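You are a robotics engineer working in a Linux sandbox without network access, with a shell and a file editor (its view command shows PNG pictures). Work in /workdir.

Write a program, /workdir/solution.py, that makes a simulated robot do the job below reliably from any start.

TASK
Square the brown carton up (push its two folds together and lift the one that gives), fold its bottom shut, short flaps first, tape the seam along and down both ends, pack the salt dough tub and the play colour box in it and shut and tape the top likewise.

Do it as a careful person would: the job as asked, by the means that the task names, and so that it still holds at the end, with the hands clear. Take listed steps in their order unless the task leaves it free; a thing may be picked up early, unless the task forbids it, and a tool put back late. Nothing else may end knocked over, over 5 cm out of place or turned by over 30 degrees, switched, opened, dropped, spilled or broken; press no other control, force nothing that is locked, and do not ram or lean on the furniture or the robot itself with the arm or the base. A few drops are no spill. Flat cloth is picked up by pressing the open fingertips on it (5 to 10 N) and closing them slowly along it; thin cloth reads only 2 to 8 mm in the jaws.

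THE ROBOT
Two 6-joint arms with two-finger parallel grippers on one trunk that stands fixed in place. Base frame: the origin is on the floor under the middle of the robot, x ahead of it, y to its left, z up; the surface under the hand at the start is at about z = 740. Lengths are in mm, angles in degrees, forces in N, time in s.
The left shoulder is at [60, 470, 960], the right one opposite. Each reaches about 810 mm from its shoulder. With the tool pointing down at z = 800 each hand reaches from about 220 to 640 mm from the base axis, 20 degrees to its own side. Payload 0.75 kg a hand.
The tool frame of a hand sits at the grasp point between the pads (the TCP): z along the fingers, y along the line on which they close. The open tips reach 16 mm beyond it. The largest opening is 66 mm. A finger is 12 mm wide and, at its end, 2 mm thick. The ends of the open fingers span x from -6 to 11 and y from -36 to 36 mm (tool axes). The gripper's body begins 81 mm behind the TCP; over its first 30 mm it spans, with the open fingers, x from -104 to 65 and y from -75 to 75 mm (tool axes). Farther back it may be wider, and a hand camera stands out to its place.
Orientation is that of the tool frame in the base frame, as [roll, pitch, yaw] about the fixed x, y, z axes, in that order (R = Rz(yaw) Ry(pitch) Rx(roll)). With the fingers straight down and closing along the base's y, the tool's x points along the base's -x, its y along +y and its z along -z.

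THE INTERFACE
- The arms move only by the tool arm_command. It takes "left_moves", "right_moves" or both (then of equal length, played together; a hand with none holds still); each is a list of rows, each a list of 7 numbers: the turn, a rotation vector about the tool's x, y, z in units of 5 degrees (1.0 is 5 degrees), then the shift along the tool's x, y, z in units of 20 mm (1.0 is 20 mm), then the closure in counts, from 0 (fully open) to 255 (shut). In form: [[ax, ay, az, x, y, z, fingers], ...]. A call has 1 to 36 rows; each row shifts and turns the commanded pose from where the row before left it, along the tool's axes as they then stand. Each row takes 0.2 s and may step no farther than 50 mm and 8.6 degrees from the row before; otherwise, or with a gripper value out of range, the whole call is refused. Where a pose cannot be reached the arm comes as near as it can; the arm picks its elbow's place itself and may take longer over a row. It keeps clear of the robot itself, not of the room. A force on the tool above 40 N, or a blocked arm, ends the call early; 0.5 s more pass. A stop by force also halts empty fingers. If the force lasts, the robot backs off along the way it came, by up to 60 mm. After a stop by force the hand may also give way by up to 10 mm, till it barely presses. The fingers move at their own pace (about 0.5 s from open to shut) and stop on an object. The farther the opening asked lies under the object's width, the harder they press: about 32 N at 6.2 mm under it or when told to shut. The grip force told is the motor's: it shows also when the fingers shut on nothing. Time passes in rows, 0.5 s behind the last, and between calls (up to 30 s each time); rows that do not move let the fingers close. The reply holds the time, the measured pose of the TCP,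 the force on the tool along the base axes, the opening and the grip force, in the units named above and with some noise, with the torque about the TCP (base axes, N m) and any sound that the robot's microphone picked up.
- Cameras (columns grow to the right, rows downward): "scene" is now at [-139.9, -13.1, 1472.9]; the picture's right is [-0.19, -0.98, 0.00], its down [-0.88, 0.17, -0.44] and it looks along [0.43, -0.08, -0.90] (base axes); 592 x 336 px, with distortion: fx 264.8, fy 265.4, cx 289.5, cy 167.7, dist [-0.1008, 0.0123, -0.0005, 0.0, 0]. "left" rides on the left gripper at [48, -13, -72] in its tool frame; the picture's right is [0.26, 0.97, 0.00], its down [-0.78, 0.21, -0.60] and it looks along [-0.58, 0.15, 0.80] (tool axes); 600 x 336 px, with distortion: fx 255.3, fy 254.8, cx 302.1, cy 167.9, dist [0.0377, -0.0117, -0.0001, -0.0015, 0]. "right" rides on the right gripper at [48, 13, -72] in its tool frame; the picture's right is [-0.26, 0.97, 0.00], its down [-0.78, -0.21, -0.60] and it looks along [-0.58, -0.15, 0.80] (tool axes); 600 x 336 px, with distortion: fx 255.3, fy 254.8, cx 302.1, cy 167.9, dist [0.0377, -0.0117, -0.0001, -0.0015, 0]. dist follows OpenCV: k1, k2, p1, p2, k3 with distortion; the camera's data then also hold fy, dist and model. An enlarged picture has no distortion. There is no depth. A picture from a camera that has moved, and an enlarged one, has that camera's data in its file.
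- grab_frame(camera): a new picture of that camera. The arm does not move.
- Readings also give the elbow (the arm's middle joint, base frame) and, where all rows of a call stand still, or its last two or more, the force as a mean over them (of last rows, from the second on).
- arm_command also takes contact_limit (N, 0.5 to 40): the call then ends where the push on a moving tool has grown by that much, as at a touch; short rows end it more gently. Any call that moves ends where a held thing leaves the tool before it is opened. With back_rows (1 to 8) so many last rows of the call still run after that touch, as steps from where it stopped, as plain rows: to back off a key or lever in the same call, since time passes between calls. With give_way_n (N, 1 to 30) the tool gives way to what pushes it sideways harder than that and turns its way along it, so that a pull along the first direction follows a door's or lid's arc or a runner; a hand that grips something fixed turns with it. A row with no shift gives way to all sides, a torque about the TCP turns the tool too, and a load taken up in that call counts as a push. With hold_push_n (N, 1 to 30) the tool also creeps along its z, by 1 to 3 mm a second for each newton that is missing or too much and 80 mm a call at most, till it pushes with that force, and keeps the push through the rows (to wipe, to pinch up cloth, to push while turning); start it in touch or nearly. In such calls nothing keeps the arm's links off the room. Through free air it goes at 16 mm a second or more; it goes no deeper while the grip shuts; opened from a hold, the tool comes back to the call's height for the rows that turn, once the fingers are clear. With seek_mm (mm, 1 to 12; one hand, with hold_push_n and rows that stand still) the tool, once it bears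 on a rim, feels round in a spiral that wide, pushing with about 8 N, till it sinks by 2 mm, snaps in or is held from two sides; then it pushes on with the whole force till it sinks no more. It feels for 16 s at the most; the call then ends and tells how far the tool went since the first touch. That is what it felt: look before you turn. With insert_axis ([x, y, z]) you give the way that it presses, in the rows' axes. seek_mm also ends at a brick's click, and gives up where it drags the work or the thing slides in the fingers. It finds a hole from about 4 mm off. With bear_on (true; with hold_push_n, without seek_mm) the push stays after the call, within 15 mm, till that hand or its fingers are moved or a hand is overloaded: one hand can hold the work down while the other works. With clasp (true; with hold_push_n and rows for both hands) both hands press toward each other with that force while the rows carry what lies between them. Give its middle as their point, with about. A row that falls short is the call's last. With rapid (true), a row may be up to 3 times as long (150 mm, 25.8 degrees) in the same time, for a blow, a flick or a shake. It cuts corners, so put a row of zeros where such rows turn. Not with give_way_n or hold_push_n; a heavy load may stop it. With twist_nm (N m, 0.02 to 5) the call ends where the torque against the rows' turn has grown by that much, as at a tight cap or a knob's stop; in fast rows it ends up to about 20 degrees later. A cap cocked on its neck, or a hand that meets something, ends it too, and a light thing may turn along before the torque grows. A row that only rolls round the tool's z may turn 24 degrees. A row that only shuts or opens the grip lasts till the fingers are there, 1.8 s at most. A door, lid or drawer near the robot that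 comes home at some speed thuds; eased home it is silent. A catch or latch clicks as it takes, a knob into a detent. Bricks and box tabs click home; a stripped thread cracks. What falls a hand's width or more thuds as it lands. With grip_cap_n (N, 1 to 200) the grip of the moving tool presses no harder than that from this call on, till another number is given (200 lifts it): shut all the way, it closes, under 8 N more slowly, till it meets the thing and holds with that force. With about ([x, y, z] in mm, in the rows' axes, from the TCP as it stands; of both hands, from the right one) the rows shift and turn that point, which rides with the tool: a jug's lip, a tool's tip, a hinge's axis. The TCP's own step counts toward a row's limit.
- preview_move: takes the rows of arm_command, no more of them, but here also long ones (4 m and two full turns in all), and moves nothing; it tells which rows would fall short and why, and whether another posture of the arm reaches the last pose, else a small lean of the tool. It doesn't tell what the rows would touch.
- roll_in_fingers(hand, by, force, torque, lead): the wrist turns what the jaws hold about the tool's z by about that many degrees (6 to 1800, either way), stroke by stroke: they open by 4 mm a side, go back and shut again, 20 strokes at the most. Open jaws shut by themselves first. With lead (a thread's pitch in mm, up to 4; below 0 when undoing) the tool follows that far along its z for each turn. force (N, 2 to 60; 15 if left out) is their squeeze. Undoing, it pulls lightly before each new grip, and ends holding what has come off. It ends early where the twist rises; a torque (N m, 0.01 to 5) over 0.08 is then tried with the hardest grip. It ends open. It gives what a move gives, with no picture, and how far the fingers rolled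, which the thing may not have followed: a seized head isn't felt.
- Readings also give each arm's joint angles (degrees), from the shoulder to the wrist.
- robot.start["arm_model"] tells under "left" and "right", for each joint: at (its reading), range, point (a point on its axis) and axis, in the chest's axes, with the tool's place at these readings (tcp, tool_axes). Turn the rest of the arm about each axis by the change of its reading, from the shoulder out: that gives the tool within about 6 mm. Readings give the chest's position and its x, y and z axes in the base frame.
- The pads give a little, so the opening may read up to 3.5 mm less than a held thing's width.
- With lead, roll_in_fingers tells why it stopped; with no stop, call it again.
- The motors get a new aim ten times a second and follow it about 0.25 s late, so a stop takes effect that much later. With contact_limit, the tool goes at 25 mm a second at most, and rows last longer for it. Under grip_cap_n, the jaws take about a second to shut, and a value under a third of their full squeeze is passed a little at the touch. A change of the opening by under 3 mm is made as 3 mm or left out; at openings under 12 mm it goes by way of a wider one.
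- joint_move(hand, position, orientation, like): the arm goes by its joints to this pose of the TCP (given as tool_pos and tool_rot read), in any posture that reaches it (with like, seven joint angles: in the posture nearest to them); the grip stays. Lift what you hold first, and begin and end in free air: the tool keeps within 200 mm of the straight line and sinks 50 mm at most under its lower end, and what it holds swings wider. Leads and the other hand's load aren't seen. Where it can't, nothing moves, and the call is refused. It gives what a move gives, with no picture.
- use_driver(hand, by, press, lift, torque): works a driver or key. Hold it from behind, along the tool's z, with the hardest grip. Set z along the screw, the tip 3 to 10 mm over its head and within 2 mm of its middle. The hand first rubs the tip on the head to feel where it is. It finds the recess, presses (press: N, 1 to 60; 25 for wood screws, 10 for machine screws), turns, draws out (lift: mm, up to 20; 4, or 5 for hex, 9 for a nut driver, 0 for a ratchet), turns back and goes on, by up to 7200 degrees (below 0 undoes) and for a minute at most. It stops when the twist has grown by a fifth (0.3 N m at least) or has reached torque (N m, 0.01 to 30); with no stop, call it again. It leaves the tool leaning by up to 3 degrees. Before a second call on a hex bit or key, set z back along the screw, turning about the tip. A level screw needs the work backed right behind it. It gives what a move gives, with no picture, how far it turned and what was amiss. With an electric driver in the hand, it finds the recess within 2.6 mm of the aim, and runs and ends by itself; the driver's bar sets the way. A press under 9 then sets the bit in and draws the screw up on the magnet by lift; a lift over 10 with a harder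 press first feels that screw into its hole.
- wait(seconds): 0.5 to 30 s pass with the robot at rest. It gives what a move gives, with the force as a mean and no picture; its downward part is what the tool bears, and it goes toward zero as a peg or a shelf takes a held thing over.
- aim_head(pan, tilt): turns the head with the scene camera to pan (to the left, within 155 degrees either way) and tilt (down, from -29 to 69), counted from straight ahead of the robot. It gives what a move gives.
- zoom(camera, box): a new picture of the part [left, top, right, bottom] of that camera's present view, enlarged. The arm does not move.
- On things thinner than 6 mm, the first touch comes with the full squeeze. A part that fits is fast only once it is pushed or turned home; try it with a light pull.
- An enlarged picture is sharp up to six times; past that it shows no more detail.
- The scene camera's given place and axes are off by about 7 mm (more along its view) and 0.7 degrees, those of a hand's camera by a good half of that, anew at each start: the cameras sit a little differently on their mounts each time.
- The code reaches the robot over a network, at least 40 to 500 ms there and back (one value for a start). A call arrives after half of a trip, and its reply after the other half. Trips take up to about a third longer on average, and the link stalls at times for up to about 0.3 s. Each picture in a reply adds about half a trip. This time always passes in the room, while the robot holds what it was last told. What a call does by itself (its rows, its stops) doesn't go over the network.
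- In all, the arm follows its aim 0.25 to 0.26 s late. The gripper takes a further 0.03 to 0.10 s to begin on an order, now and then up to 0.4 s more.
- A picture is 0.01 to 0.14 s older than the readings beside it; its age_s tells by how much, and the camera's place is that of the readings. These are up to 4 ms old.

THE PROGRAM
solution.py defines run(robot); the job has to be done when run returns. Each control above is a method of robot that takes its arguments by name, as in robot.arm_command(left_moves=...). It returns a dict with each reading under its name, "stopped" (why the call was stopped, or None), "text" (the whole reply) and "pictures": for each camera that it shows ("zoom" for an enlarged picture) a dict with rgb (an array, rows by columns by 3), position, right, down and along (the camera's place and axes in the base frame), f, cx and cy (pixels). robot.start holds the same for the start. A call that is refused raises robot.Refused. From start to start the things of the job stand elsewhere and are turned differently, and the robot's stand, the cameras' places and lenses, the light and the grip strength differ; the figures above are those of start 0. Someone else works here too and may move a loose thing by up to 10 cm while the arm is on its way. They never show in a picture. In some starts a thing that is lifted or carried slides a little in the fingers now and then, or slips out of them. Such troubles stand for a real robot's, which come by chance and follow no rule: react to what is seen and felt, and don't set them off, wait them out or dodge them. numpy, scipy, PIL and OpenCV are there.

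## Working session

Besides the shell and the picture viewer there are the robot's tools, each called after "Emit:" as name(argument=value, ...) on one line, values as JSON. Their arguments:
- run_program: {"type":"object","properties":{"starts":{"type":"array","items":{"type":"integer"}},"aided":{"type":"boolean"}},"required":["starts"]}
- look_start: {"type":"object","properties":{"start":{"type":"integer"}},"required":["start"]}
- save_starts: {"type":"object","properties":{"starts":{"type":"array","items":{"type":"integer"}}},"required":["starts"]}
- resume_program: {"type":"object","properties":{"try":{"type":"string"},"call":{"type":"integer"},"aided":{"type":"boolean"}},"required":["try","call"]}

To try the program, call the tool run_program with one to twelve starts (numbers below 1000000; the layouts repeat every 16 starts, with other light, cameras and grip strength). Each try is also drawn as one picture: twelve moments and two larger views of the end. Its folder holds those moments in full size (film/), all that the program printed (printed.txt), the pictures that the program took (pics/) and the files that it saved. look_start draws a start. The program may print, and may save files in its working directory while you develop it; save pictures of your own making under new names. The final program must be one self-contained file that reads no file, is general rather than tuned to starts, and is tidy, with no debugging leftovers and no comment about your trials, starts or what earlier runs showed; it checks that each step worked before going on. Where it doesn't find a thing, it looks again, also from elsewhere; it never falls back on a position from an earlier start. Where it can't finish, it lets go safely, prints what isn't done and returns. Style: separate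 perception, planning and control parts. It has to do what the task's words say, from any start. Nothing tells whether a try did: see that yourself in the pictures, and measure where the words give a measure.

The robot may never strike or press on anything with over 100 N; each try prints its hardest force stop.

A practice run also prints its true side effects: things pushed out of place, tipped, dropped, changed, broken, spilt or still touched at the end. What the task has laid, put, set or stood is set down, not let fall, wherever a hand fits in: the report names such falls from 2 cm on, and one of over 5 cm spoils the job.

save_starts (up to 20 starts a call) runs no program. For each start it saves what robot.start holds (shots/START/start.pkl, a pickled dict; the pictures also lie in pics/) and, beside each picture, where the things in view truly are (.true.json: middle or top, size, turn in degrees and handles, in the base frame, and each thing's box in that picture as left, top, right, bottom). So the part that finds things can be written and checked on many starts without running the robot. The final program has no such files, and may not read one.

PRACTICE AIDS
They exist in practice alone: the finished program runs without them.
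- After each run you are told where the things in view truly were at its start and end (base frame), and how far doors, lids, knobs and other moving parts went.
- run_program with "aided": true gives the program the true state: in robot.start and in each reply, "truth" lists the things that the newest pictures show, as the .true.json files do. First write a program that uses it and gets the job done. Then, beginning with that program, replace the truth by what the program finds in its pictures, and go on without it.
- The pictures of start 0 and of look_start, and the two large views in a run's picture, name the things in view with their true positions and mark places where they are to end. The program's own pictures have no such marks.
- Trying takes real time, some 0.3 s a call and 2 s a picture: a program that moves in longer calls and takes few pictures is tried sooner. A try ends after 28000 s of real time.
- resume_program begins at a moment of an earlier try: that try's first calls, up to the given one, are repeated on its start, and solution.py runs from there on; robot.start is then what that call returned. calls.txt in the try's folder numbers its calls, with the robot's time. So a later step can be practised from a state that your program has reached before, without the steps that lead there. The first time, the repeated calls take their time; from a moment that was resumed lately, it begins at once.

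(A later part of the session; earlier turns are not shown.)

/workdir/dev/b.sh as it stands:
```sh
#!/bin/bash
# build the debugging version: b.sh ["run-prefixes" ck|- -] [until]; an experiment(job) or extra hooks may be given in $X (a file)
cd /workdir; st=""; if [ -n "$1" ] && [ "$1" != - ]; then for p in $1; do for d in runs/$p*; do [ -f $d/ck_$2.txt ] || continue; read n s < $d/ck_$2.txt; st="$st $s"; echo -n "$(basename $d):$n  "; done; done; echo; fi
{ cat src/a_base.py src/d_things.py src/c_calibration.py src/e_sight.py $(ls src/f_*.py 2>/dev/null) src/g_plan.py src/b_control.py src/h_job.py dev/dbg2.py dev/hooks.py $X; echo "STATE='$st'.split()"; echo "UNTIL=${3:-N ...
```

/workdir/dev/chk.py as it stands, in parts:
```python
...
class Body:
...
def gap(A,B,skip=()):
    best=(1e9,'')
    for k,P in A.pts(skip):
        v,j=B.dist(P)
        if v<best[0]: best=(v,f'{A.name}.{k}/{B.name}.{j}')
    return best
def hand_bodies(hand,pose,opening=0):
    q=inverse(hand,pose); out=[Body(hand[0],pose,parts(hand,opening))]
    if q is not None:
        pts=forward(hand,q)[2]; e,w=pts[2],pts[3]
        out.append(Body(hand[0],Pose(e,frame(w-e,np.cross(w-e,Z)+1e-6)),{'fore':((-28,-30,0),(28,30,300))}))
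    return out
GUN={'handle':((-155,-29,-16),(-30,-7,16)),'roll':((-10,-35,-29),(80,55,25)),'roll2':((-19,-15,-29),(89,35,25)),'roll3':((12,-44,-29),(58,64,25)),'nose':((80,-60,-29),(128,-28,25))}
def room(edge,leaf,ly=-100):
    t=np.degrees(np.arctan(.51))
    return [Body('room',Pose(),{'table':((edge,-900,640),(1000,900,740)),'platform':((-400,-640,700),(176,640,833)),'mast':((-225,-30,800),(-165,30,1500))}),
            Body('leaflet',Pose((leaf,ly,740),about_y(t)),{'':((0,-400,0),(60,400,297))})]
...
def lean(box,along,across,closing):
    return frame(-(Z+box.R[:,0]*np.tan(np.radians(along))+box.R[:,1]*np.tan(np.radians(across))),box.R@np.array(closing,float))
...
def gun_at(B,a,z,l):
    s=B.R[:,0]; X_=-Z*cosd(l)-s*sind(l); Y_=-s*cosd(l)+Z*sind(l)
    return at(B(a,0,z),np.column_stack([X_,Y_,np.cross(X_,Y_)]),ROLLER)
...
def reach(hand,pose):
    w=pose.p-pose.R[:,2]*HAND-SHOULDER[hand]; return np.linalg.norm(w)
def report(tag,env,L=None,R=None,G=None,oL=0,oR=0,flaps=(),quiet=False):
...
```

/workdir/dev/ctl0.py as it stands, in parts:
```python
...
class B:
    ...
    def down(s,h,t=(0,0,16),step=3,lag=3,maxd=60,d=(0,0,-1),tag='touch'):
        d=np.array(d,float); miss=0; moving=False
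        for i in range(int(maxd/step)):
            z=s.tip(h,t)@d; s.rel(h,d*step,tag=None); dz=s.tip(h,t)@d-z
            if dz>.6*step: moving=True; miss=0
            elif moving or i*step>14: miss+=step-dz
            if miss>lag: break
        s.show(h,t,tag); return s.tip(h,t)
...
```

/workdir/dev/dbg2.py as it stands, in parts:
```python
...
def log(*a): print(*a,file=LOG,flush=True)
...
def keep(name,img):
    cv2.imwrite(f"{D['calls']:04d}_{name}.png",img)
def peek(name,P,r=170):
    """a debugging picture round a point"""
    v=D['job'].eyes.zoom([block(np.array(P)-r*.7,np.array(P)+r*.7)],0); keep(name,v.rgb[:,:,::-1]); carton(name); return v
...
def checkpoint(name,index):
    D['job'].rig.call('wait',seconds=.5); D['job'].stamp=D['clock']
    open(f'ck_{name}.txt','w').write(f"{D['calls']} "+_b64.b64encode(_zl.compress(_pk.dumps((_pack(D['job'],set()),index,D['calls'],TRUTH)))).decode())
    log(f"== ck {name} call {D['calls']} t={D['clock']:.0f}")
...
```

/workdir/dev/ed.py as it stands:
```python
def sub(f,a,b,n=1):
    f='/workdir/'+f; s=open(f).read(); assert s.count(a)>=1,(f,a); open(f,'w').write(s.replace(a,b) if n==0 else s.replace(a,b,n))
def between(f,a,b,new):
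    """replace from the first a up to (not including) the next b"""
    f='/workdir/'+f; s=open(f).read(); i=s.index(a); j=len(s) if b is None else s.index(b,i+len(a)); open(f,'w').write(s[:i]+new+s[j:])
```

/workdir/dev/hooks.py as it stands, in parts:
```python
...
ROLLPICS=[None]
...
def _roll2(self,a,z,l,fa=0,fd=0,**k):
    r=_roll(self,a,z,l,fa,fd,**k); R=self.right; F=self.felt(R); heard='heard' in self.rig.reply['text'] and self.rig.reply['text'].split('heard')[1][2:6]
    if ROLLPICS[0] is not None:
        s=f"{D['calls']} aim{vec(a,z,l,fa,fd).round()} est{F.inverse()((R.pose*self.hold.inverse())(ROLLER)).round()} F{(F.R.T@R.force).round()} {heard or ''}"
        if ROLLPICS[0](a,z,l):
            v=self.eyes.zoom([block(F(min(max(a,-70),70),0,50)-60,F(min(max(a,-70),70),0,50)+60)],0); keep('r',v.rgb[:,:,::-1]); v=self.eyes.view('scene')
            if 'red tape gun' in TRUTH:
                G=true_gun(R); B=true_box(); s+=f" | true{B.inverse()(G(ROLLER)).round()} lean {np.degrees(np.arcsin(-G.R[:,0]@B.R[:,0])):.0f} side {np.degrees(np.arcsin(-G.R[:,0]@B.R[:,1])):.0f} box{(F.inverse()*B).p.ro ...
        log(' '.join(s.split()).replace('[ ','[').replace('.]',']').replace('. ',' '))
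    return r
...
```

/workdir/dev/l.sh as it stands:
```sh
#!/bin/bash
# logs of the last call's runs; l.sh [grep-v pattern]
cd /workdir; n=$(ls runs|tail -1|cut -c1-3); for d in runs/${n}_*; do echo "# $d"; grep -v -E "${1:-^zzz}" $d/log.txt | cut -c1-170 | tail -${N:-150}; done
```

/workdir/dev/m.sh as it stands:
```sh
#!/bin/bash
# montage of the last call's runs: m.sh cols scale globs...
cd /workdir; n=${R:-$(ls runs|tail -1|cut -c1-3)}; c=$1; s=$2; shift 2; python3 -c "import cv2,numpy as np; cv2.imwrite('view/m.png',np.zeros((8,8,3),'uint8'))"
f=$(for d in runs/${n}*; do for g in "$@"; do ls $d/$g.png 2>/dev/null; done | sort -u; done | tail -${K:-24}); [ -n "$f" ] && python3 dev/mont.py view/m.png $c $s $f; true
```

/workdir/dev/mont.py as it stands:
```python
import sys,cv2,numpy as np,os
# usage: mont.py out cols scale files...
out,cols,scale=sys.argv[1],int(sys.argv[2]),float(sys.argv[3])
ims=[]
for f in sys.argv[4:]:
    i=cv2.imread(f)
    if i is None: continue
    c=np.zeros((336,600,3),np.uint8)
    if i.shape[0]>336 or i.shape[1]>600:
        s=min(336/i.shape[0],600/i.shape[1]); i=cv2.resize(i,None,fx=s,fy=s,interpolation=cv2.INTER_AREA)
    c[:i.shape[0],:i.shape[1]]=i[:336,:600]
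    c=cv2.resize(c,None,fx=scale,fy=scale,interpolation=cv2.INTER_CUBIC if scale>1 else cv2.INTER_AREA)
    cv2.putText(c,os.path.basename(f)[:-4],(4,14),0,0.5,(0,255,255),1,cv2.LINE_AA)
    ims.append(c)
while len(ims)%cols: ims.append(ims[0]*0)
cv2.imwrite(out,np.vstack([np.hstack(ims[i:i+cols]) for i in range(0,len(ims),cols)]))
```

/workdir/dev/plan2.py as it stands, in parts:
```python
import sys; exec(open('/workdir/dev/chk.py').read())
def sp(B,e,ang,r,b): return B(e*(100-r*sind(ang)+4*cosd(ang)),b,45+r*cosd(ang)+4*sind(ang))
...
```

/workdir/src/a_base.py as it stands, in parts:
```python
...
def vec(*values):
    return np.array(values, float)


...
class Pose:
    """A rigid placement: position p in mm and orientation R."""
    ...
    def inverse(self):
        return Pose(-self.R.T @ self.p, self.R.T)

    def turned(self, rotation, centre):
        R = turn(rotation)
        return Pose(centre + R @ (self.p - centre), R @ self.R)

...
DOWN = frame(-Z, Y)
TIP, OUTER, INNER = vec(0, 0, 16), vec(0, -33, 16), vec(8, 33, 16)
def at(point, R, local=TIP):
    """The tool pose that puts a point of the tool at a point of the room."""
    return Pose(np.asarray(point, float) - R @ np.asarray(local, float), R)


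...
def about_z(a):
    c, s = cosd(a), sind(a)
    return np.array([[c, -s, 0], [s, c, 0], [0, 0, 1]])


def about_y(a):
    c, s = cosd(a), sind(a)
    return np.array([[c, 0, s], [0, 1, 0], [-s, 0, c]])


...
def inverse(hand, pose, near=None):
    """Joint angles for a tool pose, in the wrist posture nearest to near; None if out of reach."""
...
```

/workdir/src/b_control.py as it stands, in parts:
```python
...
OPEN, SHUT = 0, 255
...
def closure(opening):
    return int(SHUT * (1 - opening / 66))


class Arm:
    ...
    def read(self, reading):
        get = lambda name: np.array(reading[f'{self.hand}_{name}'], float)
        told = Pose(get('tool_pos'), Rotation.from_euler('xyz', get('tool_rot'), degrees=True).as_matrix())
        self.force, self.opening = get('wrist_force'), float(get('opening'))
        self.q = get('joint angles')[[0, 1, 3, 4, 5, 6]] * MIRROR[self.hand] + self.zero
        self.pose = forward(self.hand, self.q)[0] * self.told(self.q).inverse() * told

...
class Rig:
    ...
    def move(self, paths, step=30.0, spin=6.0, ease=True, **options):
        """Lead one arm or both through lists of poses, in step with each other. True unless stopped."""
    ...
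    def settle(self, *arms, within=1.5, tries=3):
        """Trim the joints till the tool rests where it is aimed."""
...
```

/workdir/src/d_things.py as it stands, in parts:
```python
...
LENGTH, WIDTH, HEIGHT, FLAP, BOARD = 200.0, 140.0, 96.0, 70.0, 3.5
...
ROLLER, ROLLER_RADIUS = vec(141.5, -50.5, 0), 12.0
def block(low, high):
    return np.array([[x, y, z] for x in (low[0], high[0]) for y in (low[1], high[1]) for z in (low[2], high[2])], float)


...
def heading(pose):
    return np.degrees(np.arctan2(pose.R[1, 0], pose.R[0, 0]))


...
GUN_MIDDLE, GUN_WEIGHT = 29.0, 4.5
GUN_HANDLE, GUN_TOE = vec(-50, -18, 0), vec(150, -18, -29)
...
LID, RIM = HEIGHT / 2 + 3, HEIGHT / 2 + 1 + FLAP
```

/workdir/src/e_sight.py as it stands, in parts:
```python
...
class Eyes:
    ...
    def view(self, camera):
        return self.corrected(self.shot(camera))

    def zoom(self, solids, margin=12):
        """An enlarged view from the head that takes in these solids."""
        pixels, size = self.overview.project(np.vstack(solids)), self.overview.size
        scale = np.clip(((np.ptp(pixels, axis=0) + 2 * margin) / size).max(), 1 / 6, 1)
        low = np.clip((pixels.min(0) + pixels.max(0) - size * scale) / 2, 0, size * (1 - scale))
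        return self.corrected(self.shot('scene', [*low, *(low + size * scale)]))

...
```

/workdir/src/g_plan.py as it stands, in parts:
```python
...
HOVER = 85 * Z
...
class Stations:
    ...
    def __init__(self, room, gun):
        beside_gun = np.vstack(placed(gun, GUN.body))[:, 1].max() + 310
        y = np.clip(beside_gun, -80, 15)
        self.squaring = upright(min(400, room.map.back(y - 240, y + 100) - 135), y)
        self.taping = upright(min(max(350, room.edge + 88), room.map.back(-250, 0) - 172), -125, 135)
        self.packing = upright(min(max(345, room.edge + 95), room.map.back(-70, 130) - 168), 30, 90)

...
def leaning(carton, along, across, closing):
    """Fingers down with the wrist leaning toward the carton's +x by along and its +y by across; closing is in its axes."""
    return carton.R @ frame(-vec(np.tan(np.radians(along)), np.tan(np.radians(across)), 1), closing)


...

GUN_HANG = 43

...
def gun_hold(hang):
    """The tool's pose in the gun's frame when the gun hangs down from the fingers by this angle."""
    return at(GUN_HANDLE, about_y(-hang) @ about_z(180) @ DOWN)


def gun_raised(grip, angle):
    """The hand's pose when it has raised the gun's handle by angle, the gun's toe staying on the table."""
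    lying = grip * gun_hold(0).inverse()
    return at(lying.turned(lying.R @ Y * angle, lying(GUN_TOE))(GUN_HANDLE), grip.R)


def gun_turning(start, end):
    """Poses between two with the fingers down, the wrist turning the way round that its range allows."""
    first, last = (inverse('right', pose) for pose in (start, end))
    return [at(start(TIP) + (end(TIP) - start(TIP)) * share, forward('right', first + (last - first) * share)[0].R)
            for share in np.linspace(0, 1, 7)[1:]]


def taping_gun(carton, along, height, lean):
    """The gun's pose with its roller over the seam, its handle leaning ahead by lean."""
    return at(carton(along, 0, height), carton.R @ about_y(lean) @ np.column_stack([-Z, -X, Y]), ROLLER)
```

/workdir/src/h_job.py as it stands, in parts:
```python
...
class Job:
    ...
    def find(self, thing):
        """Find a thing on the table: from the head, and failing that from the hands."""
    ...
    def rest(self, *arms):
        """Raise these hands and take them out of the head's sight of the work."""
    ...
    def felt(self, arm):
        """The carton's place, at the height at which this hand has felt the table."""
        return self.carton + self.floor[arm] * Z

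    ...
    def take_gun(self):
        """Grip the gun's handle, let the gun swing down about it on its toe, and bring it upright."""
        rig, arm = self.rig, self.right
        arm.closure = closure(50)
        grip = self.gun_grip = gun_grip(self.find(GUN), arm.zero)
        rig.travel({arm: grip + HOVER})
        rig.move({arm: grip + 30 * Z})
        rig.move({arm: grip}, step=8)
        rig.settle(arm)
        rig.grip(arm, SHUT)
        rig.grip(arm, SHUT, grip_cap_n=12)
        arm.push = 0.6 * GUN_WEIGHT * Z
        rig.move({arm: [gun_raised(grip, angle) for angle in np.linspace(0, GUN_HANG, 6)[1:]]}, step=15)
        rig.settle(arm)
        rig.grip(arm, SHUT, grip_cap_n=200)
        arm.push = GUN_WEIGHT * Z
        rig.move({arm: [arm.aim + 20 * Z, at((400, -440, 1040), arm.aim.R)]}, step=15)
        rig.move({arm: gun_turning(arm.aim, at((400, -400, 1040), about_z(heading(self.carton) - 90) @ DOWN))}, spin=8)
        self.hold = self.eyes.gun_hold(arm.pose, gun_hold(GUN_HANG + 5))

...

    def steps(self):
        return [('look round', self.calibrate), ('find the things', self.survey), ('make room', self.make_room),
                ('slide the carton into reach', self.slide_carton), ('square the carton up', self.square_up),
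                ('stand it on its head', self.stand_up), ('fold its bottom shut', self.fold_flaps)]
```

Emit:
resume_program(try="092_start0", call=247, aided=true)

```text
start 0: the program ran to its end; ended at 558 s after 89 calls; force stops 0; side effects: parcel gun is still touched; picture: runs/094_start0/film.png
truly, at the start (base frame, mm): brown carton middle [472.0, -96.0, 742.0], turned -92.0 degrees; salt dough tub middle [300.0, 72.0, 771.0], turned 142.0 degrees; brown carton inside top [430.0, -95.0, 813.0], turned -92.0 degrees; play colour box middle [466.0, 128.0, 765.0], turned -179.0 degrees; brown carton back bottom flap middle [384.0, -233.0, 751.0], turned to 0.0 degrees (shut 90.0, open 0.0); brown carton front bottom flap middle [388.0, -93.0, 742.0], turned to 0.0 degrees (shut 90.0, open 0.0); brown carton left bottom flap middle [393.0, -63.0, 748.0], turned to 0.0 degrees (shut 90.0, open 0.0); brown carton back wall middle [468.0, -236.0, 751.0], turned to 178.0 degrees (shut 90.0, open 0.0); brown carton left wall middle [473.0, -66.0, 748.0], turned to 2.0 degrees (shut 90.0, open 0.0); noodle die middle [328.0, 350.0, 747.0], turned 90.0 degrees; pin cap middle [423.0, 350.0, 749.0], turned 90.0 degrees; brown carton back top flap middle [551.0, -238.0, 751.0], turned to 0.0 degrees (shut 90.0, open 0.0); brown carton left top flap middle [552.0, -68.0, 748.0], turned to 0.0 degrees (shut 90.0, open 0.0); brown carton front top flap middle [555.0, -98.0, 742.0], turned to 0.0 degrees (shut 90.0, open 0.0); press piston middle [528.0, 345.0, 777.0], turned 90.0 degrees; red tape gun middle [436.0, -430.0, 769.0], turned 5.0 degrees
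truly, at the end (base frame, mm): brown carton middle [286.0, 90.0, 859.0], turned -24.0 degrees; play colour box middle [467.0, 242.0, 765.0], turned 136.0 degrees; red tape gun middle [523.0, -291.0, 1195.0], turned -131.0 degrees; brown carton back bottom flap middle [334.0, 196.0, 930.0], turned to 50.3 degrees (shut 90.0, open 0.0); brown carton back wall middle [346.0, 221.0, 859.0], turned to 90.2 degrees (shut 90.0, open 0.0); brown carton left bottom flap middle [255.0, 183.0, 905.0], turned to 86.7 degrees (shut 90.0, open 0.0); brown carton left wall middle [223.0, 198.0, 859.0], turned to 89.8 degrees (shut 90.0, open 0.0); brown carton right bottom flap middle [376.0, 129.0, 903.0], turned to 90.5 degrees (shut 90.0, open 0.0); brown carton front bottom flap middle [297.0, 115.0, 931.0], turned to 48.0 degrees (shut 90.0, open 0.0); noodle die middle [328.0, 350.0, 747.0], turned 90.0 degrees; brown carton back top flap middle [346.0, 222.0, 775.0], turned to -0.5 degrees (shut 90.0, open 0.0); pin cap middle [423.0, 350.0, 749.0], turned 90.0 degrees; star die middle [338.0, 440.0, 747.0], turned 90.0 degrees; brown carton right wall middle [409.0, 114.0, 859.0], turned to 89.8 degrees (shut 90.0, open 0.0); lever knob middle [433.0, 440.0, 757.0], turned 90.0 degrees; brown carton left top flap middle [224.0, 198.0, 779.0], turned to 1.4 degrees (shut 90.0, open 0.0)
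truly, parts that move: brown carton back bottom flap turns from 90 (shut) to 0 (open) degrees: 0 at the start, 0 to 90.4 on the way, 50.3 at the end; brown carton front bottom flap turns from 90 (shut) to 0 (open) degrees: 0 at the start, 0 to 90.3 on the way, 48 at the end; brown carton left bottom flap turns from 90 (shut) to 0 (open) degrees: 0 at the start, 0 to 90 on the way, 86.7 at the end; brown carton back wall turns from 90 (shut) to 0 (open) degrees: 178 at the start, 90.2 to 178 on the way, 90.2 at the end; brown carton left wall turns from 90 (shut) to 0 (open) degrees: 2 at the start, 2 to 89.8 on the way, 89.8 at the end; brown carton back top flap turns from 90 (shut) to 0 (open) degrees: 0 at the start, -0.5 to 0 on the way, -0.5 at the end; brown carton left top flap turns from 90 (shut) to 0 (open) degrees: 0 at the start, 0 to 1.7 on the way, 1.4 at the end; brown carton front top flap turns from 90 (shut) to 0 (open) degrees: 0 at the start, 0 to 16.7 on the way, 5.4 at the end
```

```bash
cd /workdir; dev/l.sh "   T |heard"; dev/m.sh 4 0.62 "*_r" "*_held"
```

```text
# runs/094_start0
   248 see gun S [ 429.5 -430.6    3.7]  err [-6.5 -0.6 -1.3]
   held tip[-46. -18.   0.] beta 47 play -0 twist -0
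   G true tip[-39. -23.   4.] beta 46 play 0 twist -0 op 21.7 q [ 12.  -3.  94.   0.  89. -37.]
== ck g call 262 t=446
263 aim[-190 70 0 0 0] est[-191 1 73] F[2 5 -5]
264 aim[-130 0 -18 0 0] est[-131 1 1] F[0 -0 -1]
266 aim[-116 0 -18 6 0] est[-117 -1 -2] F[-12 -8 -3] | true[-119 -8 -6] lean -16 side -1 box[-5 -7 -0] 136
269 aim[-116 0 -18 12 0] est[-109 -0 -2] F[-12 -9 -2] | true[-118 6 -10] lean -13 side -4 box[-5 -7 -0] 136
272 aim[-116 15 -18 12 0] est[-107 2 12] F[-6 -1 -10] rip
273 aim[-116 30 -18 12 0] est[-107 1 25] F[-6 -0 -10] rip
274 aim[-116 45 -18 12 0] est[-106 1 42] F[-6 -2 -10] rip | true[-118 6 34] lean -13 side -4 box[-5 -7 -0] 136
277 aim[-114 54 -15 11 3] est[-106 0 50] F[-8 -3 -6]
278 aim[-112 60 -10 8 8] est[-105 4 48] F[-12 -9 -0] | true[-119 1 40] lean -5 side -3 box[-5 -7 -0] 136
281 aim[-104 63 0 4 14] est[-103 11 42] F[-9 -10 -1] | true[-118 13 37] lean 4 side -5 box[-5 -7 -0] 136
284 aim[-85 63 10 3 14] est[-100 15 41] F[-8 -9 -0]
285 aim[-65 63 10 3 14] est[-95 15 42] F[-12 -10 -3] | true[-116 14 40] lean 19 side -4 box[-5 -7 -0] 136
288 aim[-45 63 10 3 14] est[-81 16 44] F[-12 -11 -1]
289 aim[-25 63 10 3 14] est[-52 11 49] F[-8 1 -1]
290 aim[-5 63 10 3 14] est[-7 4 54] F[-5 5 -2] snap | true[-16 88 66] lean 13 side -25 box[-5 -7 -0] 136
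294 aim[15 63 20 3 14] est[24 11 45] F[-5 7 -8]
295 aim[35 63 30 3 14] est[43 11 44] F[-6 8 -6]
296 aim[55 63 40 3 14] est[30 9 50] F[-20 12 -6]
   ! 297 roll:1500 stopped in row 9 (right hand): the arm was blocked; the commanded pose is now the measured one
297 aim[75 63 50 3 14] est[12 10 55] F[3 -2 2] | true[58 112 23] lean 24 side -20 box[-1 -40 -0] 123
   ! 302 lay_tape:1523 the left forearm leant on something, up to 5 N
   ! 303 lay_tape:1523 the left forearm leant on something, up to 5 N
   ! 304 lay_tape:1526 the left forearm leant on something, up to 5 N
306 aim[92 63 56 2 10] est[108 7 52] F[-9 6 -6]
307 aim[108 66 58 2 0] est[126 4 64] F[-12 7 -7] | true[98 117 63] lean 55 side -11 box[5 0 -6] 122
310 aim[110 58 58 0 0] est[126 3 58] F[1 -1 -0] | true[99 117 55] lean 55 side -11 box[5 0 -6] 122
313 aim[108 58 60 -4 0] est[114 2 57] F[-11 7 -5]
314 aim[104 58 60 -7 0] est[98 -1 59] F[12 -9 -4] | true[78 107 56] lean 55 side -13 box[5 0 -6] 122
317 aim[102 50 60 -7 3] est[97 0 51] F[9 -5 -1]
318 aim[102 40 60 -7 3] est[95 1 40] F[2 0 1]
319 aim[102 25 60 -7 3] est[96 1 22] F[3 -0 1]
320 aim[102 10 60 -7 3] est[94 2 8] F[2 1 0] | true[71 125 14] lean 56 side -18 box[5 0 -6] 122
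323 aim[115 10 60 0 0] est[126 1 10] F[-11 7 -5]
324 aim[135 10 55 0 0] est[145 0 11] F[0 -1 -9]
325 aim[165 10 50 0 0] est[176 3 12] F[-13 8 -6] | true[144 145 19] lean 49 side -16 box[5 0 -6] 122
328 aim[165 90 30 0 0] est[178 1 93] F[1 0 -10] | true[140 140 106] lean 33 side -20 box[5 0 -6] 122
334 aim[60 200 0 0 0] est[68 -0 204] F[-0 5 -12]
335 aim[-200 200 0 0 0] est[-192 -9 203] F[9 10 -16]
DONE 557.3
```

View /workdir/view/m.png

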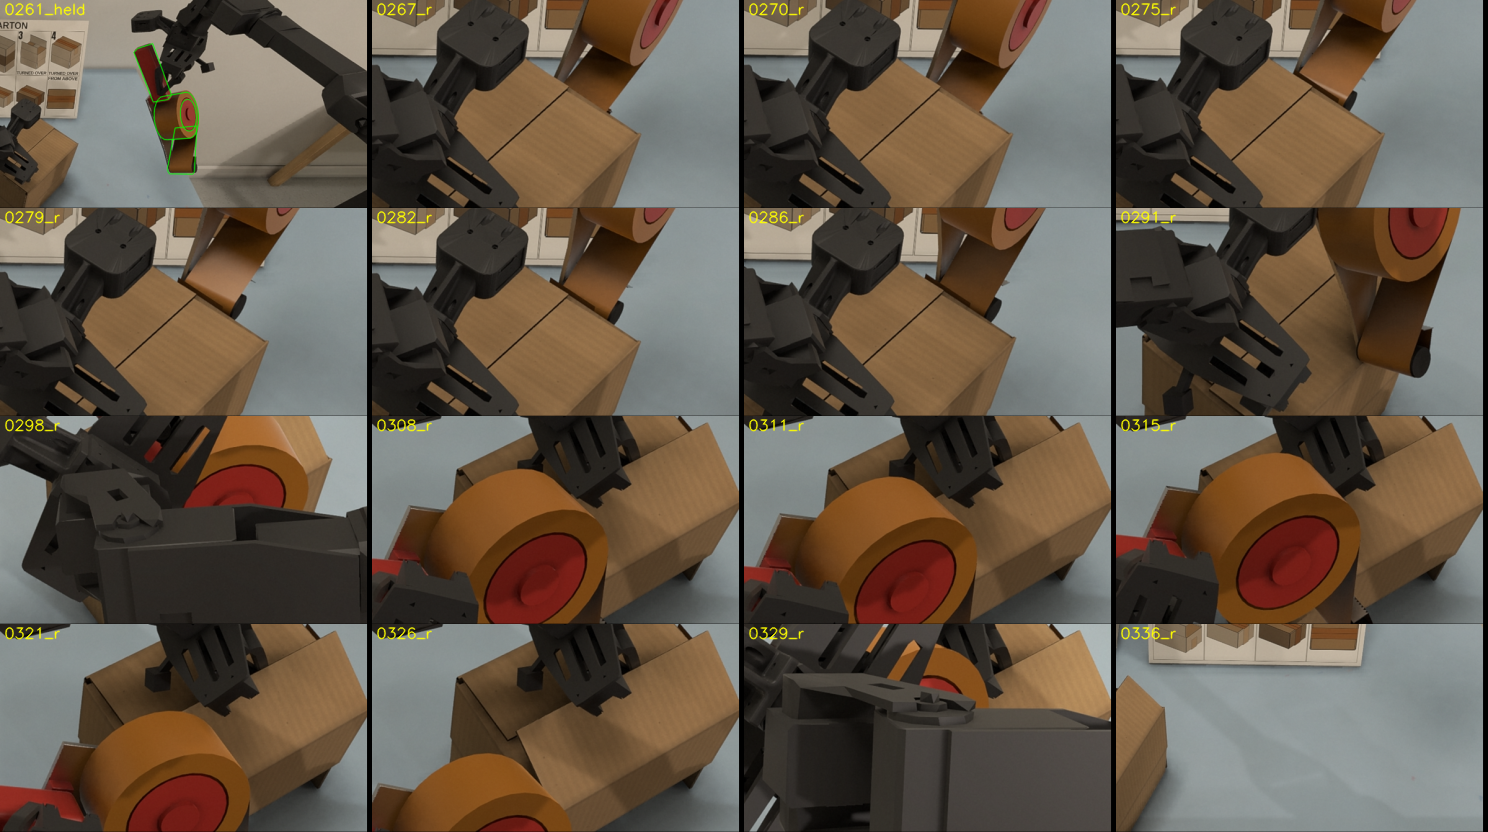

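```bash
cd /workdir
ls runs/063_start12 runs/064_start12 runs/061_start12 runs/065_start12| grep png | tr '\n' ' '; python3 dev/mont.py view/m.png 3 0.8 runs/070_start12/e.png runs/070_start12/d.png runs/062_start12/{e,h}.png $(ls runs/063_start12/*.png | grep -v film | tail -1) $(ls runs/064_start12/*.png | grep -v "film\|s0" | tail -1)
```

```text
a.png b.png c.png d.png e.png f.png film.png s0.png a.png b.png c.png film.png s0.png a.png b.png film.png s0.png a.png b.png c.png d.png film.png s0.png 
```

View /workdir/view/m.png

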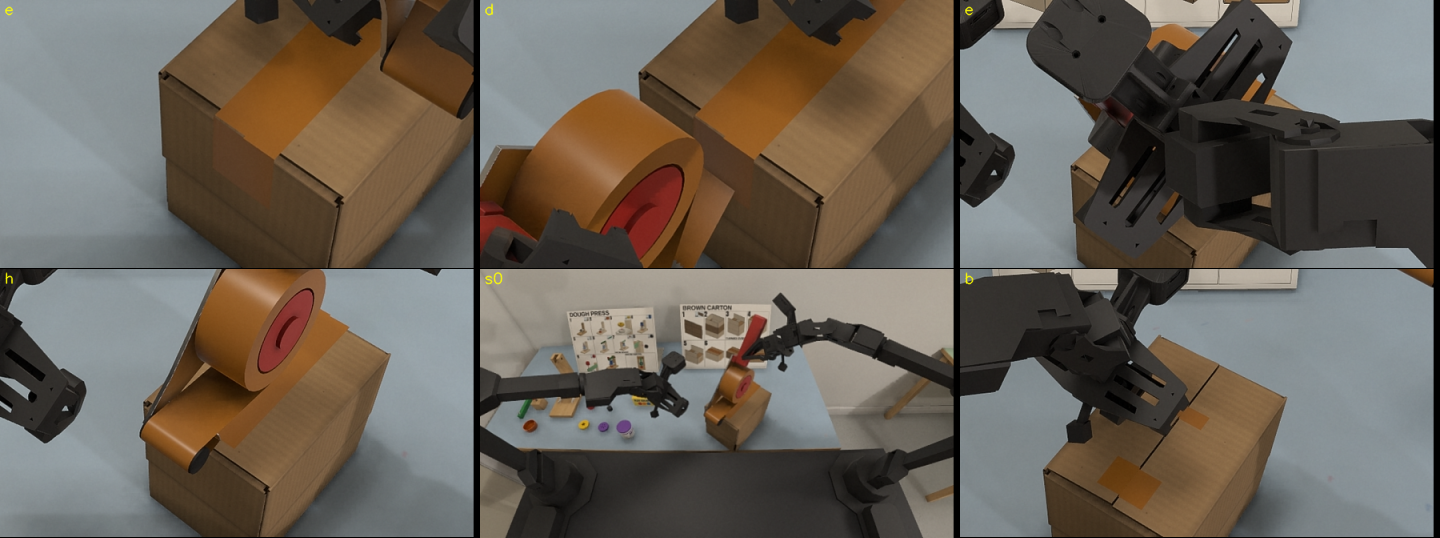

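```bash
cd /workdir; python3 - <<'E'
exec(open('/workdir/dev/ed.py').read())
between('dev/hooks.py',"        if ROLLPICS[0](a,z,l):","            if 'red tape gun' in TRUTH:","""        lvl=ROLLPICS[0](a,z,l)
        if lvl:
            if lvl>1: v=self.eyes.zoom([block(F(min(max(a,-70),70),0,50)-60,F(min(max(a,-70),70),0,50)+60)],0); keep('r',v.rgb[:,:,::-1])
            v=self.eyes.view('scene')
""")
E
cat > /tmp/x.py <<'E'
def experiment(job):
    rig,R,roll=job.rig,job.right,job.roll
    wall,top=115.5,63
    est=lambda:job.felt(R).inverse()((R.pose*job.hold.inverse())(ROLLER))
    P=[0]; ROLLPICS[0]=lambda a,z,l:P[0]
    roll(-190,70,0,step=15); roll(-wall-15,0,-18,step=10); rig.settle(R)
    roll(-wall,0,-18,6); roll(-wall,0,-18,11); roll(-wall,35,-18,11)
    a0=est()[0]; P[0]=1
    for z in range(45,85,4):
        roll(-wall,z,-18,11,step=4)
        if est()[0]-a0>4: break
    P[0]=2
    roll(-wall+8,z,-15,8,3)
    roll(-wall+16,z-3,-10,4,8)
    roll(-wall+22,top+3,-5,3,14)
    for a in (-70,-40,-10): roll(a,top+3,10,3,14)
E
X=/tmp/x.py dev/b.sh 094 g
```

```text
094_start0:262  
```

Emit:
resume_program(try="094_start0", call=262, aided=true)

```text
start 0: the program ran to its end; ended at 485 s after 32 calls; force stops 0; side effects: parcel back bottom is still touched; parcel front bottom is still touched; parcel gun is still touched; picture: runs/095_start0/film.png
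truly, at the start (base frame, mm): brown carton middle [472.0, -96.0, 742.0], turned -92.0 degrees; salt dough tub middle [300.0, 72.0, 771.0], turned 142.0 degrees; brown carton inside top [430.0, -95.0, 813.0], turned -92.0 degrees; play colour box middle [466.0, 128.0, 765.0], turned -179.0 degrees; brown carton back bottom flap middle [384.0, -233.0, 751.0], turned to 0.0 degrees (shut 90.0, open 0.0); brown carton front bottom flap middle [388.0, -93.0, 742.0], turned to 0.0 degrees (shut 90.0, open 0.0); brown carton left bottom flap middle [393.0, -63.0, 748.0], turned to 0.0 degrees (shut 90.0, open 0.0); brown carton back wall middle [468.0, -236.0, 751.0], turned to 178.0 degrees (shut 90.0, open 0.0); brown carton left wall middle [473.0, -66.0, 748.0], turned to 2.0 degrees (shut 90.0, open 0.0); noodle die middle [328.0, 350.0, 747.0], turned 90.0 degrees; pin cap middle [423.0, 350.0, 749.0], turned 90.0 degrees; brown carton back top flap middle [551.0, -238.0, 751.0], turned to 0.0 degrees (shut 90.0, open 0.0); brown carton left top flap middle [552.0, -68.0, 748.0], turned to 0.0 degrees (shut 90.0, open 0.0); brown carton front top flap middle [555.0, -98.0, 742.0], turned to 0.0 degrees (shut 90.0, open 0.0); press piston middle [528.0, 345.0, 777.0], turned 90.0 degrees; red tape gun middle [436.0, -430.0, 769.0], turned 5.0 degrees
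truly, at the end (base frame, mm): brown carton middle [303.0, -172.0, 859.0], turned -44.0 degrees; salt dough tub middle [353.0, 254.0, 771.0], turned 163.0 degrees; brown carton inside top [352.0, -121.0, 901.0], turned -44.0 degrees; play colour box middle [467.0, 242.0, 765.0], turned 136.0 degrees; brown carton left bottom flap middle [306.0, -77.0, 903.0], turned to 90.0 degrees (shut 90.0, open 0.0); brown carton left wall middle [281.0, -52.0, 859.0], turned to 87.7 degrees (shut 90.0, open 0.0); brown carton front bottom flap middle [327.0, -147.0, 907.0], turned to 90.4 degrees (shut 90.0, open 0.0); red tape gun middle [378.0, -144.0, 1070.0], turned -43.0 degrees; brown carton back bottom flap middle [381.0, -98.0, 907.0], turned to 90.3 degrees (shut 90.0, open 0.0); brown carton back wall middle [406.0, -72.0, 859.0], turned to 92.3 degrees (shut 90.0, open 0.0); brown carton right bottom flap middle [403.0, -167.0, 903.0], turned to 90.5 degrees (shut 90.0, open 0.0); brown carton left top flap middle [281.0, -52.0, 779.0], turned to 0.0 degrees (shut 90.0, open 0.0); brown carton front top flap middle [303.0, -172.0, 775.0], turned to 1.2 degrees (shut 90.0, open 0.0); brown carton right wall middle [428.0, -193.0, 859.0], turned to 87.7 degrees (shut 90.0, open 0.0); brown carton right top flap middle [428.0, -193.0, 779.0], turned to -0.0 degrees (shut 90.0, open 0.0); carton leaflet middle [723.0, -116.0, 873.0], turned -91.0 degrees
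truly, parts that move: brown carton back bottom flap turns from 90 (shut) to 0 (open) degrees: 0 at the start, 0 to 90.3 on the way, 90.3 at the end; brown carton front bottom flap turns from 90 (shut) to 0 (open) degrees: 0 at the start, 0 to 90.4 on the way, 90.4 at the end; brown carton left bottom flap turns from 90 (shut) to 0 (open) degrees: 0 at the start, 0 to 90 on the way, 90 at the end; brown carton back wall turns from 90 (shut) to 0 (open) degrees: 178 at the start, 92.3 to 178 on the way, 92.3 at the end; brown carton left wall turns from 90 (shut) to 0 (open) degrees: 2 at the start, 2 to 87.7 on the way, 87.7 at the end; brown carton back top flap turns from 90 (shut) to 0 (open) degrees: 0 at the start, 0 to 0 on the way, 0 at the end; brown carton left top flap turns from 90 (shut) to 0 (open) degrees: 0 at the start, 0 to 0 on the way, 0 at the end; brown carton front top flap turns from 90 (shut) to 0 (open) degrees: 0 at the start, 0 to 1.5 on the way, 1.2 at the end
```

```bash
cd /workdir; dev/l.sh "   T |heard"; dev/m.sh 3 0.7 "*_r" "*_held"
```

```text
# runs/095_start0
263 aim[-190 70 0 0 0] est[-191 1 73] F[4 7 -8]
264 aim[-130 0 -18 0 0] est[-130 1 1] F[-0 -1 -0]
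266 aim[-116 0 -18 6 0] est[-116 -1 -2] F[-11 -7 -3] rip
267 aim[-116 0 -18 11 0] est[-111 -1 -1] F[-14 -8 -3]
268 aim[-116 35 -18 11 0] est[-109 0 32] F[-6 -1 -9] rip
269 aim[-116 45 -18 11 0] est[-109 -0 41] F[-7 -1 -11] rip | true[-120 -1 39] lean -13 side -2 box[-5 -7 -0] 136
271 aim[-116 49 -18 11 0] est[-109 0 45] F[-6 0 -10] | true[-119 4 44] lean -13 side -3 box[-5 -7 -0] 136
273 aim[-116 53 -18 11 0] est[-107 -2 52] F[-6 -0 -7] | true[-116 -3 52] lean -14 side -2 box[-5 -7 -0] 136
275 aim[-116 57 -18 11 0] est[-101 -5 61] F[-3 2 -8] | true[-111 -5 59] lean -14 side -2 box[-5 -7 -0] 136
277 aim[-108 57 -15 8 3] est[-103 -1 57] F[-11 -8 -1] | true[-112 -5 56] lean -12 side -1 box[-5 -7 -0] 136
280 aim[-100 54 -10 4 8] est[-104 -1 54] F[-10 -6 4] | true[-112 -9 55] lean -7 side 0 box[-5 -7 -0] 136
283 aim[-94 66 -5 3 14] est[-105 13 42] F[-9 -5 -5] rip | true[-117 5 42] lean -1 side -3 box[-5 -7 -0] 136
286 aim[-70 66 10 3 14] est[-94 13 51] F[-10 -6 1] rip | true[-112 8 56] lean 18 side -2 box[-5 -7 -0] 136
289 aim[-40 66 10 3 14] est[-37 5 58] F[-3 -4 4] rip | true[-53 1 61] lean 15 side 0 box[-5 -7 -0] 136
292 aim[-10 66 10 3 14] est[-8 3 58] F[-4 6 0] rip | true[-22 -0 61] lean 15 side 0 box[-5 -7 -0] 136
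DONE 484.0
```

View /workdir/view/m.png

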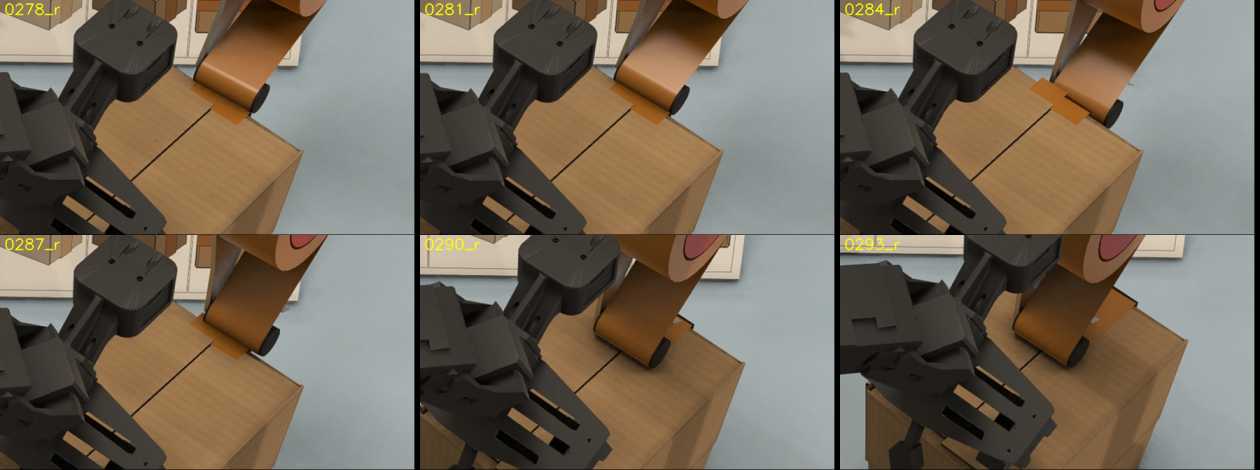

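```bash
cd /workdir
cat > /tmp/g1.py <<'E'
exec(open('/workdir/dev/chk.py').read())
def up(x,y,yaw,z): return Pose((x,y,z),about_z(yaw))
H=at((-45,-18,0),about_y(-47)@about_z(180)@DOWN)
for W in ((350,-125,859),(368,-125,791),(350,-125,791)):
    B=up(W[0],W[1],135,W[2]); env=room(230,W[0]+172); print(W)
    R0=lean(B,30,0,(0,-1,0)); R1=lean(B,36,-27,(-.57,-.82,0))
    def rep(t,g,p,R,o): G=gun_at(B,*g); report(t,env,L=at(B(*p),R),R=G*H,G=G,oR=21,oL=o)
    for a in (-45,-25,-5): rep(f'hold {a}',(a,63,10),(66,0,51),R0,66)
    g=(-25,63,10)
    rep('up',g,(85,-10,95),R0,66); rep('side',g,(70,-110,110),R0,66)
    for g in ((-25,63,10),(35,63,30),(75,63,50)): rep('wait',g,(0,-120,110),R1,0)
    for a in (-20,-35,-50):
        for g in ((75,63,50),(92,63,56),(120,63,60),(100,10,60),(165,10,50),(165,90,30),(150,120,30)): rep(f'{a} {g}',g,(a,0,51),R1,0)
E
python3 /tmp/g1.py | cut -c1-170 | awk 'NR<=9 || (NR>=17&&NR<=23) || (NR>=31&&NR<=39) || (NR>=47&&NR<=53)'
```

```text
(350, -125, 859)
hold -45       l  519 [-71.  17.  48. -34.] r  431 [ 49. -14.  48.   5.] 
hold -25       l  519 [-71.  17.  48. -34.] r  432 [ 53. -17.  49.  10.] 
hold -5        l  519 [-71.  17.  48. -34.] r  435 [ 57. -20.  50.  15.] gun.roll3/l.d405=14
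up             l  512 [-70.  16.  52. -32.] r  432 [ 53. -17.  49.  10.] 
side           l  500 [-58.   9.  49. -17.] r  432 [ 53. -17.  49.  10.] 
wait           l  537 [-47. -30.  48.  47.] r  432 [ 53. -17.  49.  10.] 
wait           l  537 [-47. -30.  48.  47.] r  464 [ 81. -49.  68.  36.] 
wait           l  537 [-47. -30.  48.  47.] r  512 [ 95. -62.  85.  37.] 
-35 (75, 63, 50) l  571 [-59. -20.  44.  31.] r  512 [ 95. -62.  85.  37.] gun.roll/l.body=-7 gun.roll3/l.fore=24
-35 (92, 63, 56) l  571 [-59. -20.  44.  31.] r  532 [ 98. -65.  90.  35.] gun.roll/l.body=10
-35 (120, 63, 60) l  571 [-59. -20.  44.  31.] r  558 [101. -68.  96.  30.] 
-35 (100, 10, 60) l  571 [-59. -20.  44.  31.] r  529 [ 99. -67.  90.  40.] gun.roll/l.rail=18
-35 (165, 10, 50) l  571 [-59. -20.  44.  31.] r  561 [101. -62.  92.  38.] 
-35 (165, 90, 30) l  571 [-59. -20.  44.  31.] r  552 [ 94. -49.  86.  35.] gun.roll/l.body=21
-35 (150, 120, 30) l  571 [-59. -20.  44.  31.] r  560 [ 93. -49.  88.  30.] gun.roll/l.body=13 gun.roll/l.fore=24
(368, -125, 791)
hold -45       l  512 [-69.  19.  39. -36.] r  395 [ 47. -15.  35.   7.] 
hold -25       l  512 [-69.  19.  39. -36.] r  396 [ 50. -19.  36.  12.] 
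hold -5        l  512 [-69.  19.  39. -36.] r  398 [ 54. -22.  37.  18.] gun.roll3/l.d405=14
up             l  499 [-68.  17.  41. -34.] r  396 [ 50. -19.  36.  12.] 
side           l  487 [-56.   9.  39. -17.] r  396 [ 50. -19.  36.  12.] 
wait           l  531 [-45. -35.  42.  55.] r  396 [ 50. -19.  36.  12.] 
wait           l  531 [-45. -35.  42.  55.] r  430 [ 78. -53.  58.  45.] 
wait           l  531 [-45. -35.  42.  55.] r  487 [ 93. -64.  78.  47.] 
-35 (75, 63, 50) l  571 [-57. -25.  38.  37.] r  487 [ 93. -64.  78.  47.] gun.roll/l.body=-7 gun.roll3/l.fore=23
-35 (92, 63, 56) l  571 [-57. -25.  38.  37.] r  510 [ 96. -66.  84.  44.] gun.roll/l.body=10
-35 (120, 63, 60) l  571 [-57. -25.  38.  37.] r  540 [ 99. -68.  90.  40.] 
-35 (100, 10, 60) l  571 [-57. -25.  38.  37.] r  517 [ 97. -69.  85.  49.] gun.roll/l.rail=18
-35 (165, 10, 50) l  571 [-57. -25.  38.  37.] r  543 [ 99. -62.  85.  47.] gun.nose/room.platform=20
-35 (165, 90, 30) l  571 [-57. -25.  38.  37.] r  516 [ 92. -51.  75.  44.] gun.roll/l.body=21
-35 (150, 120, 30) l  571 [-57. -25.  38.  37.] r  521 [ 90. -50.  77.  40.] gun.roll/l.body=13 gun.roll/l.fore=24
```

```bash
cd /workdir; cat > /tmp/g1.py <<'E'
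exec(open('/workdir/dev/chk.py').read())
def up(x,y,yaw,z): return Pose((x,y,z),about_z(yaw))
H=at((-45,-18,0),about_y(-47)@about_z(180)@DOWN)
B=up(360,-130,135,859); out=[]
for a in (-20,-35,-50):
  for b in (0,-15,-30):
    for al,ac in ((36,-27),(32,-34),(36,-36),(30,-42),(40,-42)):
        R1=lean(B,al,ac,(np.tan(np.radians(ac)),-np.tan(np.radians(al)),0)); L=at(B(a,b,51),R1); lb=hand_bodies('left',L,0); m=[]
        for g in ((80,63,55),(100,10,60),(110,10,50),(165,90,30)):
            G=Body('gun',gun_at(B,*g),GUN); m.append(min(gap(G,x)[0] for x in lb))
        top=Body('top',B,{'':((-103,-73,0),(103,73,51))})
        out.append((a,b,al,ac,round(reach('left',L)),round(min(m)),round(gap(lb[0],top,skip=('f0','f1'))[0])))
for o in out:
    if o[4]<580 and o[5]>22: print(o)
E
python3 /tmp/g1.py
```

```text
(no output)
```

```bash
cd /workdir; sed -i 's/if o\[4\]<580 and o\[5\]>22/if o[4]<592 and o[5]>12/' /tmp/g1.py; python3 /tmp/g1.py
```

```text
(-20, -30, 30, -42, 582, 16, 7)
(-50, -15, 36, -27, 591, 21, 10)
(-50, -30, 36, -27, 589, 21, 10)
(-50, -30, 36, -36, 590, 19, 8)
(-50, -30, 40, -42, 582, 19, 5)
```

```bash
cd /workdir; cat > /tmp/e.py <<'E'
exec(open('/workdir/dev/ed.py').read())
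between('src/g_plan.py',"def gun_raised","def gun_turning",'''def gun_raised(grip, angle, held=GUN_HANDLE):
    """The hand's pose when it has raised the gun's handle by angle, the gun's toe staying on the table."""
    lying = grip * gun_hold(0).inverse()
    return at(lying.turned(lying.R @ Y * angle, lying(GUN_TOE))(held), grip.R)


def gun_shown(carton):
    """The hand's pose that shows the hanging gun to the head, turned the way that it will tape."""
    return at(GUN_TURNING, about_z(heading(carton) - 90) @ DOWN)


''')
sub('src/g_plan.py',"GUN_HANG = 43","GUN_HANG, GUN_TURNING = 43, vec(400, -420, 1040)")
open('/workdir/src/g_plan.py','a').write('''

def seam_holder(carton):
    """The shut left hand on the taped seam, behind the gun."""
    return at(carton(-42, -10, LID), leaning(carton, 36, -29, (-0.6, -0.8, 0)))
''')
sub('src/g_plan.py',"- 172), -125, 135)","- 172), -115, 135)")
between('src/h_job.py',"        rig.move({arm: [arm.aim + 20 * Z, at((400","    def steps(self):",'''        rig.move({arm: [arm.aim + 20 * Z, at(GUN_TURNING, arm.aim.R)]}, step=15)
        rig.move({arm: gun_turning(arm.aim, gun_shown(self.carton))}, spin=8)
        self.hold = self.eyes.gun_hold(arm.pose, gun_hold(GUN_HANG + 4))

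    def return_gun(self):
        """Set the gun on its toe where it lay, and let it down on its side."""
        rig, arm, grip = self.rig, self.right, self.gun_grip
        shown = gun_shown(self.carton)
        high = lambda pose: pose + (self.carton.p[2] + 280 - pose(TIP)[2]) * Z
        rig.move({arm: [high(arm.aim), high(shown + vec(-40, 90, 0)), shown]}, step=20, spin=5)
        hold = self.eyes.gun_hold(arm.pose, self.hold) or self.hold
        hang = np.degrees(np.arctan2(hold.R[0, 2], -hold.R[2, 2]))
        lowered = lambda angle: gun_raised(grip, angle, hold(TIP))
        rig.move({arm: gun_turning(arm.aim, at(GUN_TURNING, grip.R))}, spin=8)
        rig.move({arm: [lowered(hang) + 30 * Z, lowered(hang - 2)]}, step=12)
        arm.push = 0.6 * GUN_WEIGHT * Z
        rig.move({arm: lowered(hang - 6)}, step=8, grip_cap_n=12)
        rig.move({arm: [lowered(angle) for angle in np.linspace(hang - 6, 4, 5)[1:]]}, step=12)
        arm.push = np.zeros(3)
        rig.move({arm: lowered(0)}, step=4)
        rig.grip(arm, closure(50), grip_cap_n=200)
        rig.move({arm: arm.aim + HOVER})
        self.rest(arm)

    def roll(self, along, height, lean, forward=0.0, down=0.0, step=6):
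        """Take the gun's roller to a place at the seam, pressing forward and down. Gives where it seems to be."""
        left, right, carton = self.left, self.right, self.felt(self.right)
        right.push = carton.R @ vec(forward, 0, GUN_WEIGHT - down)
        paths = {right: taping_gun(carton, along, height, lean) * self.hold}
        if left.push.any():
            left.push, paths[left] = carton.R @ vec(-0.6 * forward, 0, left.push[2]), left.aim
        self.rig.move(paths, step=step, spin=4)
        return (carton.inverse() * right.pose * self.hold.inverse())(ROLLER)

    def lay_tape(self):
        """Roll the tape up the far end, along the seam and down the near end, and cut it."""
        rig, left, carton, roll = self.rig, self.left, self.carton, self.roll
        wall, holder = LENGTH / 2 + BOARD + ROLLER_RADIUS, seam_holder(self.felt(left))
        roll(-190, 70, 0, step=15)
        roll(-wall - 15, -5, -18, step=10)
        rig.settle(self.right)
        for force in (6, 11):
            roll(-wall, -5, -18, force)
        on_wall = roll(-wall, 30, -18, 11)[0]
        for height in range(41, 80, 4):
            if roll(-wall, height, -18, 11)[0] > on_wall + 4:
                break
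        roll(-wall + 18, height + 4, -12, 8, 4)
        top = roll(-wall + 34, height + 5, -5, 5, 8)[2]
        for along in (-60, -30):
            top = roll(along, top, 10, 3, 12)[2]
        left.push = np.zeros(3)
        rig.move({left: [left.aim + carton.R @ way for way in (vec(20, -10, 45), vec(5, -110, 60))]})
        left.closure = SHUT
        rig.move({left: holder + carton.R @ vec(40, -110, 60)})
        for along, lean in ((0, 20), (30, 32), (60, 44), (88, 56)):
            top = roll(along, top, lean, 3, 12)[2]
        rig.move({left: [holder + carton.R @ vec(0, -50, 35), holder + 12 * Z]})
        rig.settle(left)
        for force in (8, 22):
            left.push = -force * Z
            rig.move({left: holder}, step=5)
        roll(102, top, 58, 2, 10)
        roll(wall + 4, top + 3, 60, 2)
        roll(wall + 4, top - 4, 60)
        roll(wall - 5, top - 4, 60, -4)
        for height in (top - 4, 40, 20):
            roll(wall - 13, height, 60, -7, 3)
        for along, height, lean in ((wall + 5, 20, 58), (150, 25, 48), (160, 90, 30)):
            roll(along, height, lean)
        left.push = np.zeros(3)
        rig.move({left: [holder + 25 * Z, holder + carton.R @ vec(40, -130, 80)]})
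        self.rest(left)

''')
E
python3 /tmp/e.py
sed -i 's/r=_roll(self,a,z,l,fa,fd,\*\*k); R=/r=_roll(self,a,z,l,fa,fd,**k); R=/' dev/hooks.py
cat > /tmp/x.py <<'E'
def experiment(job):
    rig,R=job.rig,job.right
    ROLLPICS[0]=lambda a,z,l:2 if (a>85 and l>55 and round(a) not in(110,)) or -100<a<-80 else 1 if a>-100 else 0
    job.lay_tape()
    checkpoint('t',7)
    job.return_gun(); job.find(GUN); log(TRUTH['red tape gun']); peek('r',job.carton(0,0,30),150)
    checkpoint('8',8)
E
X=/tmp/x.py dev/b.sh 094 g
```

```text
094_start0:262  
```

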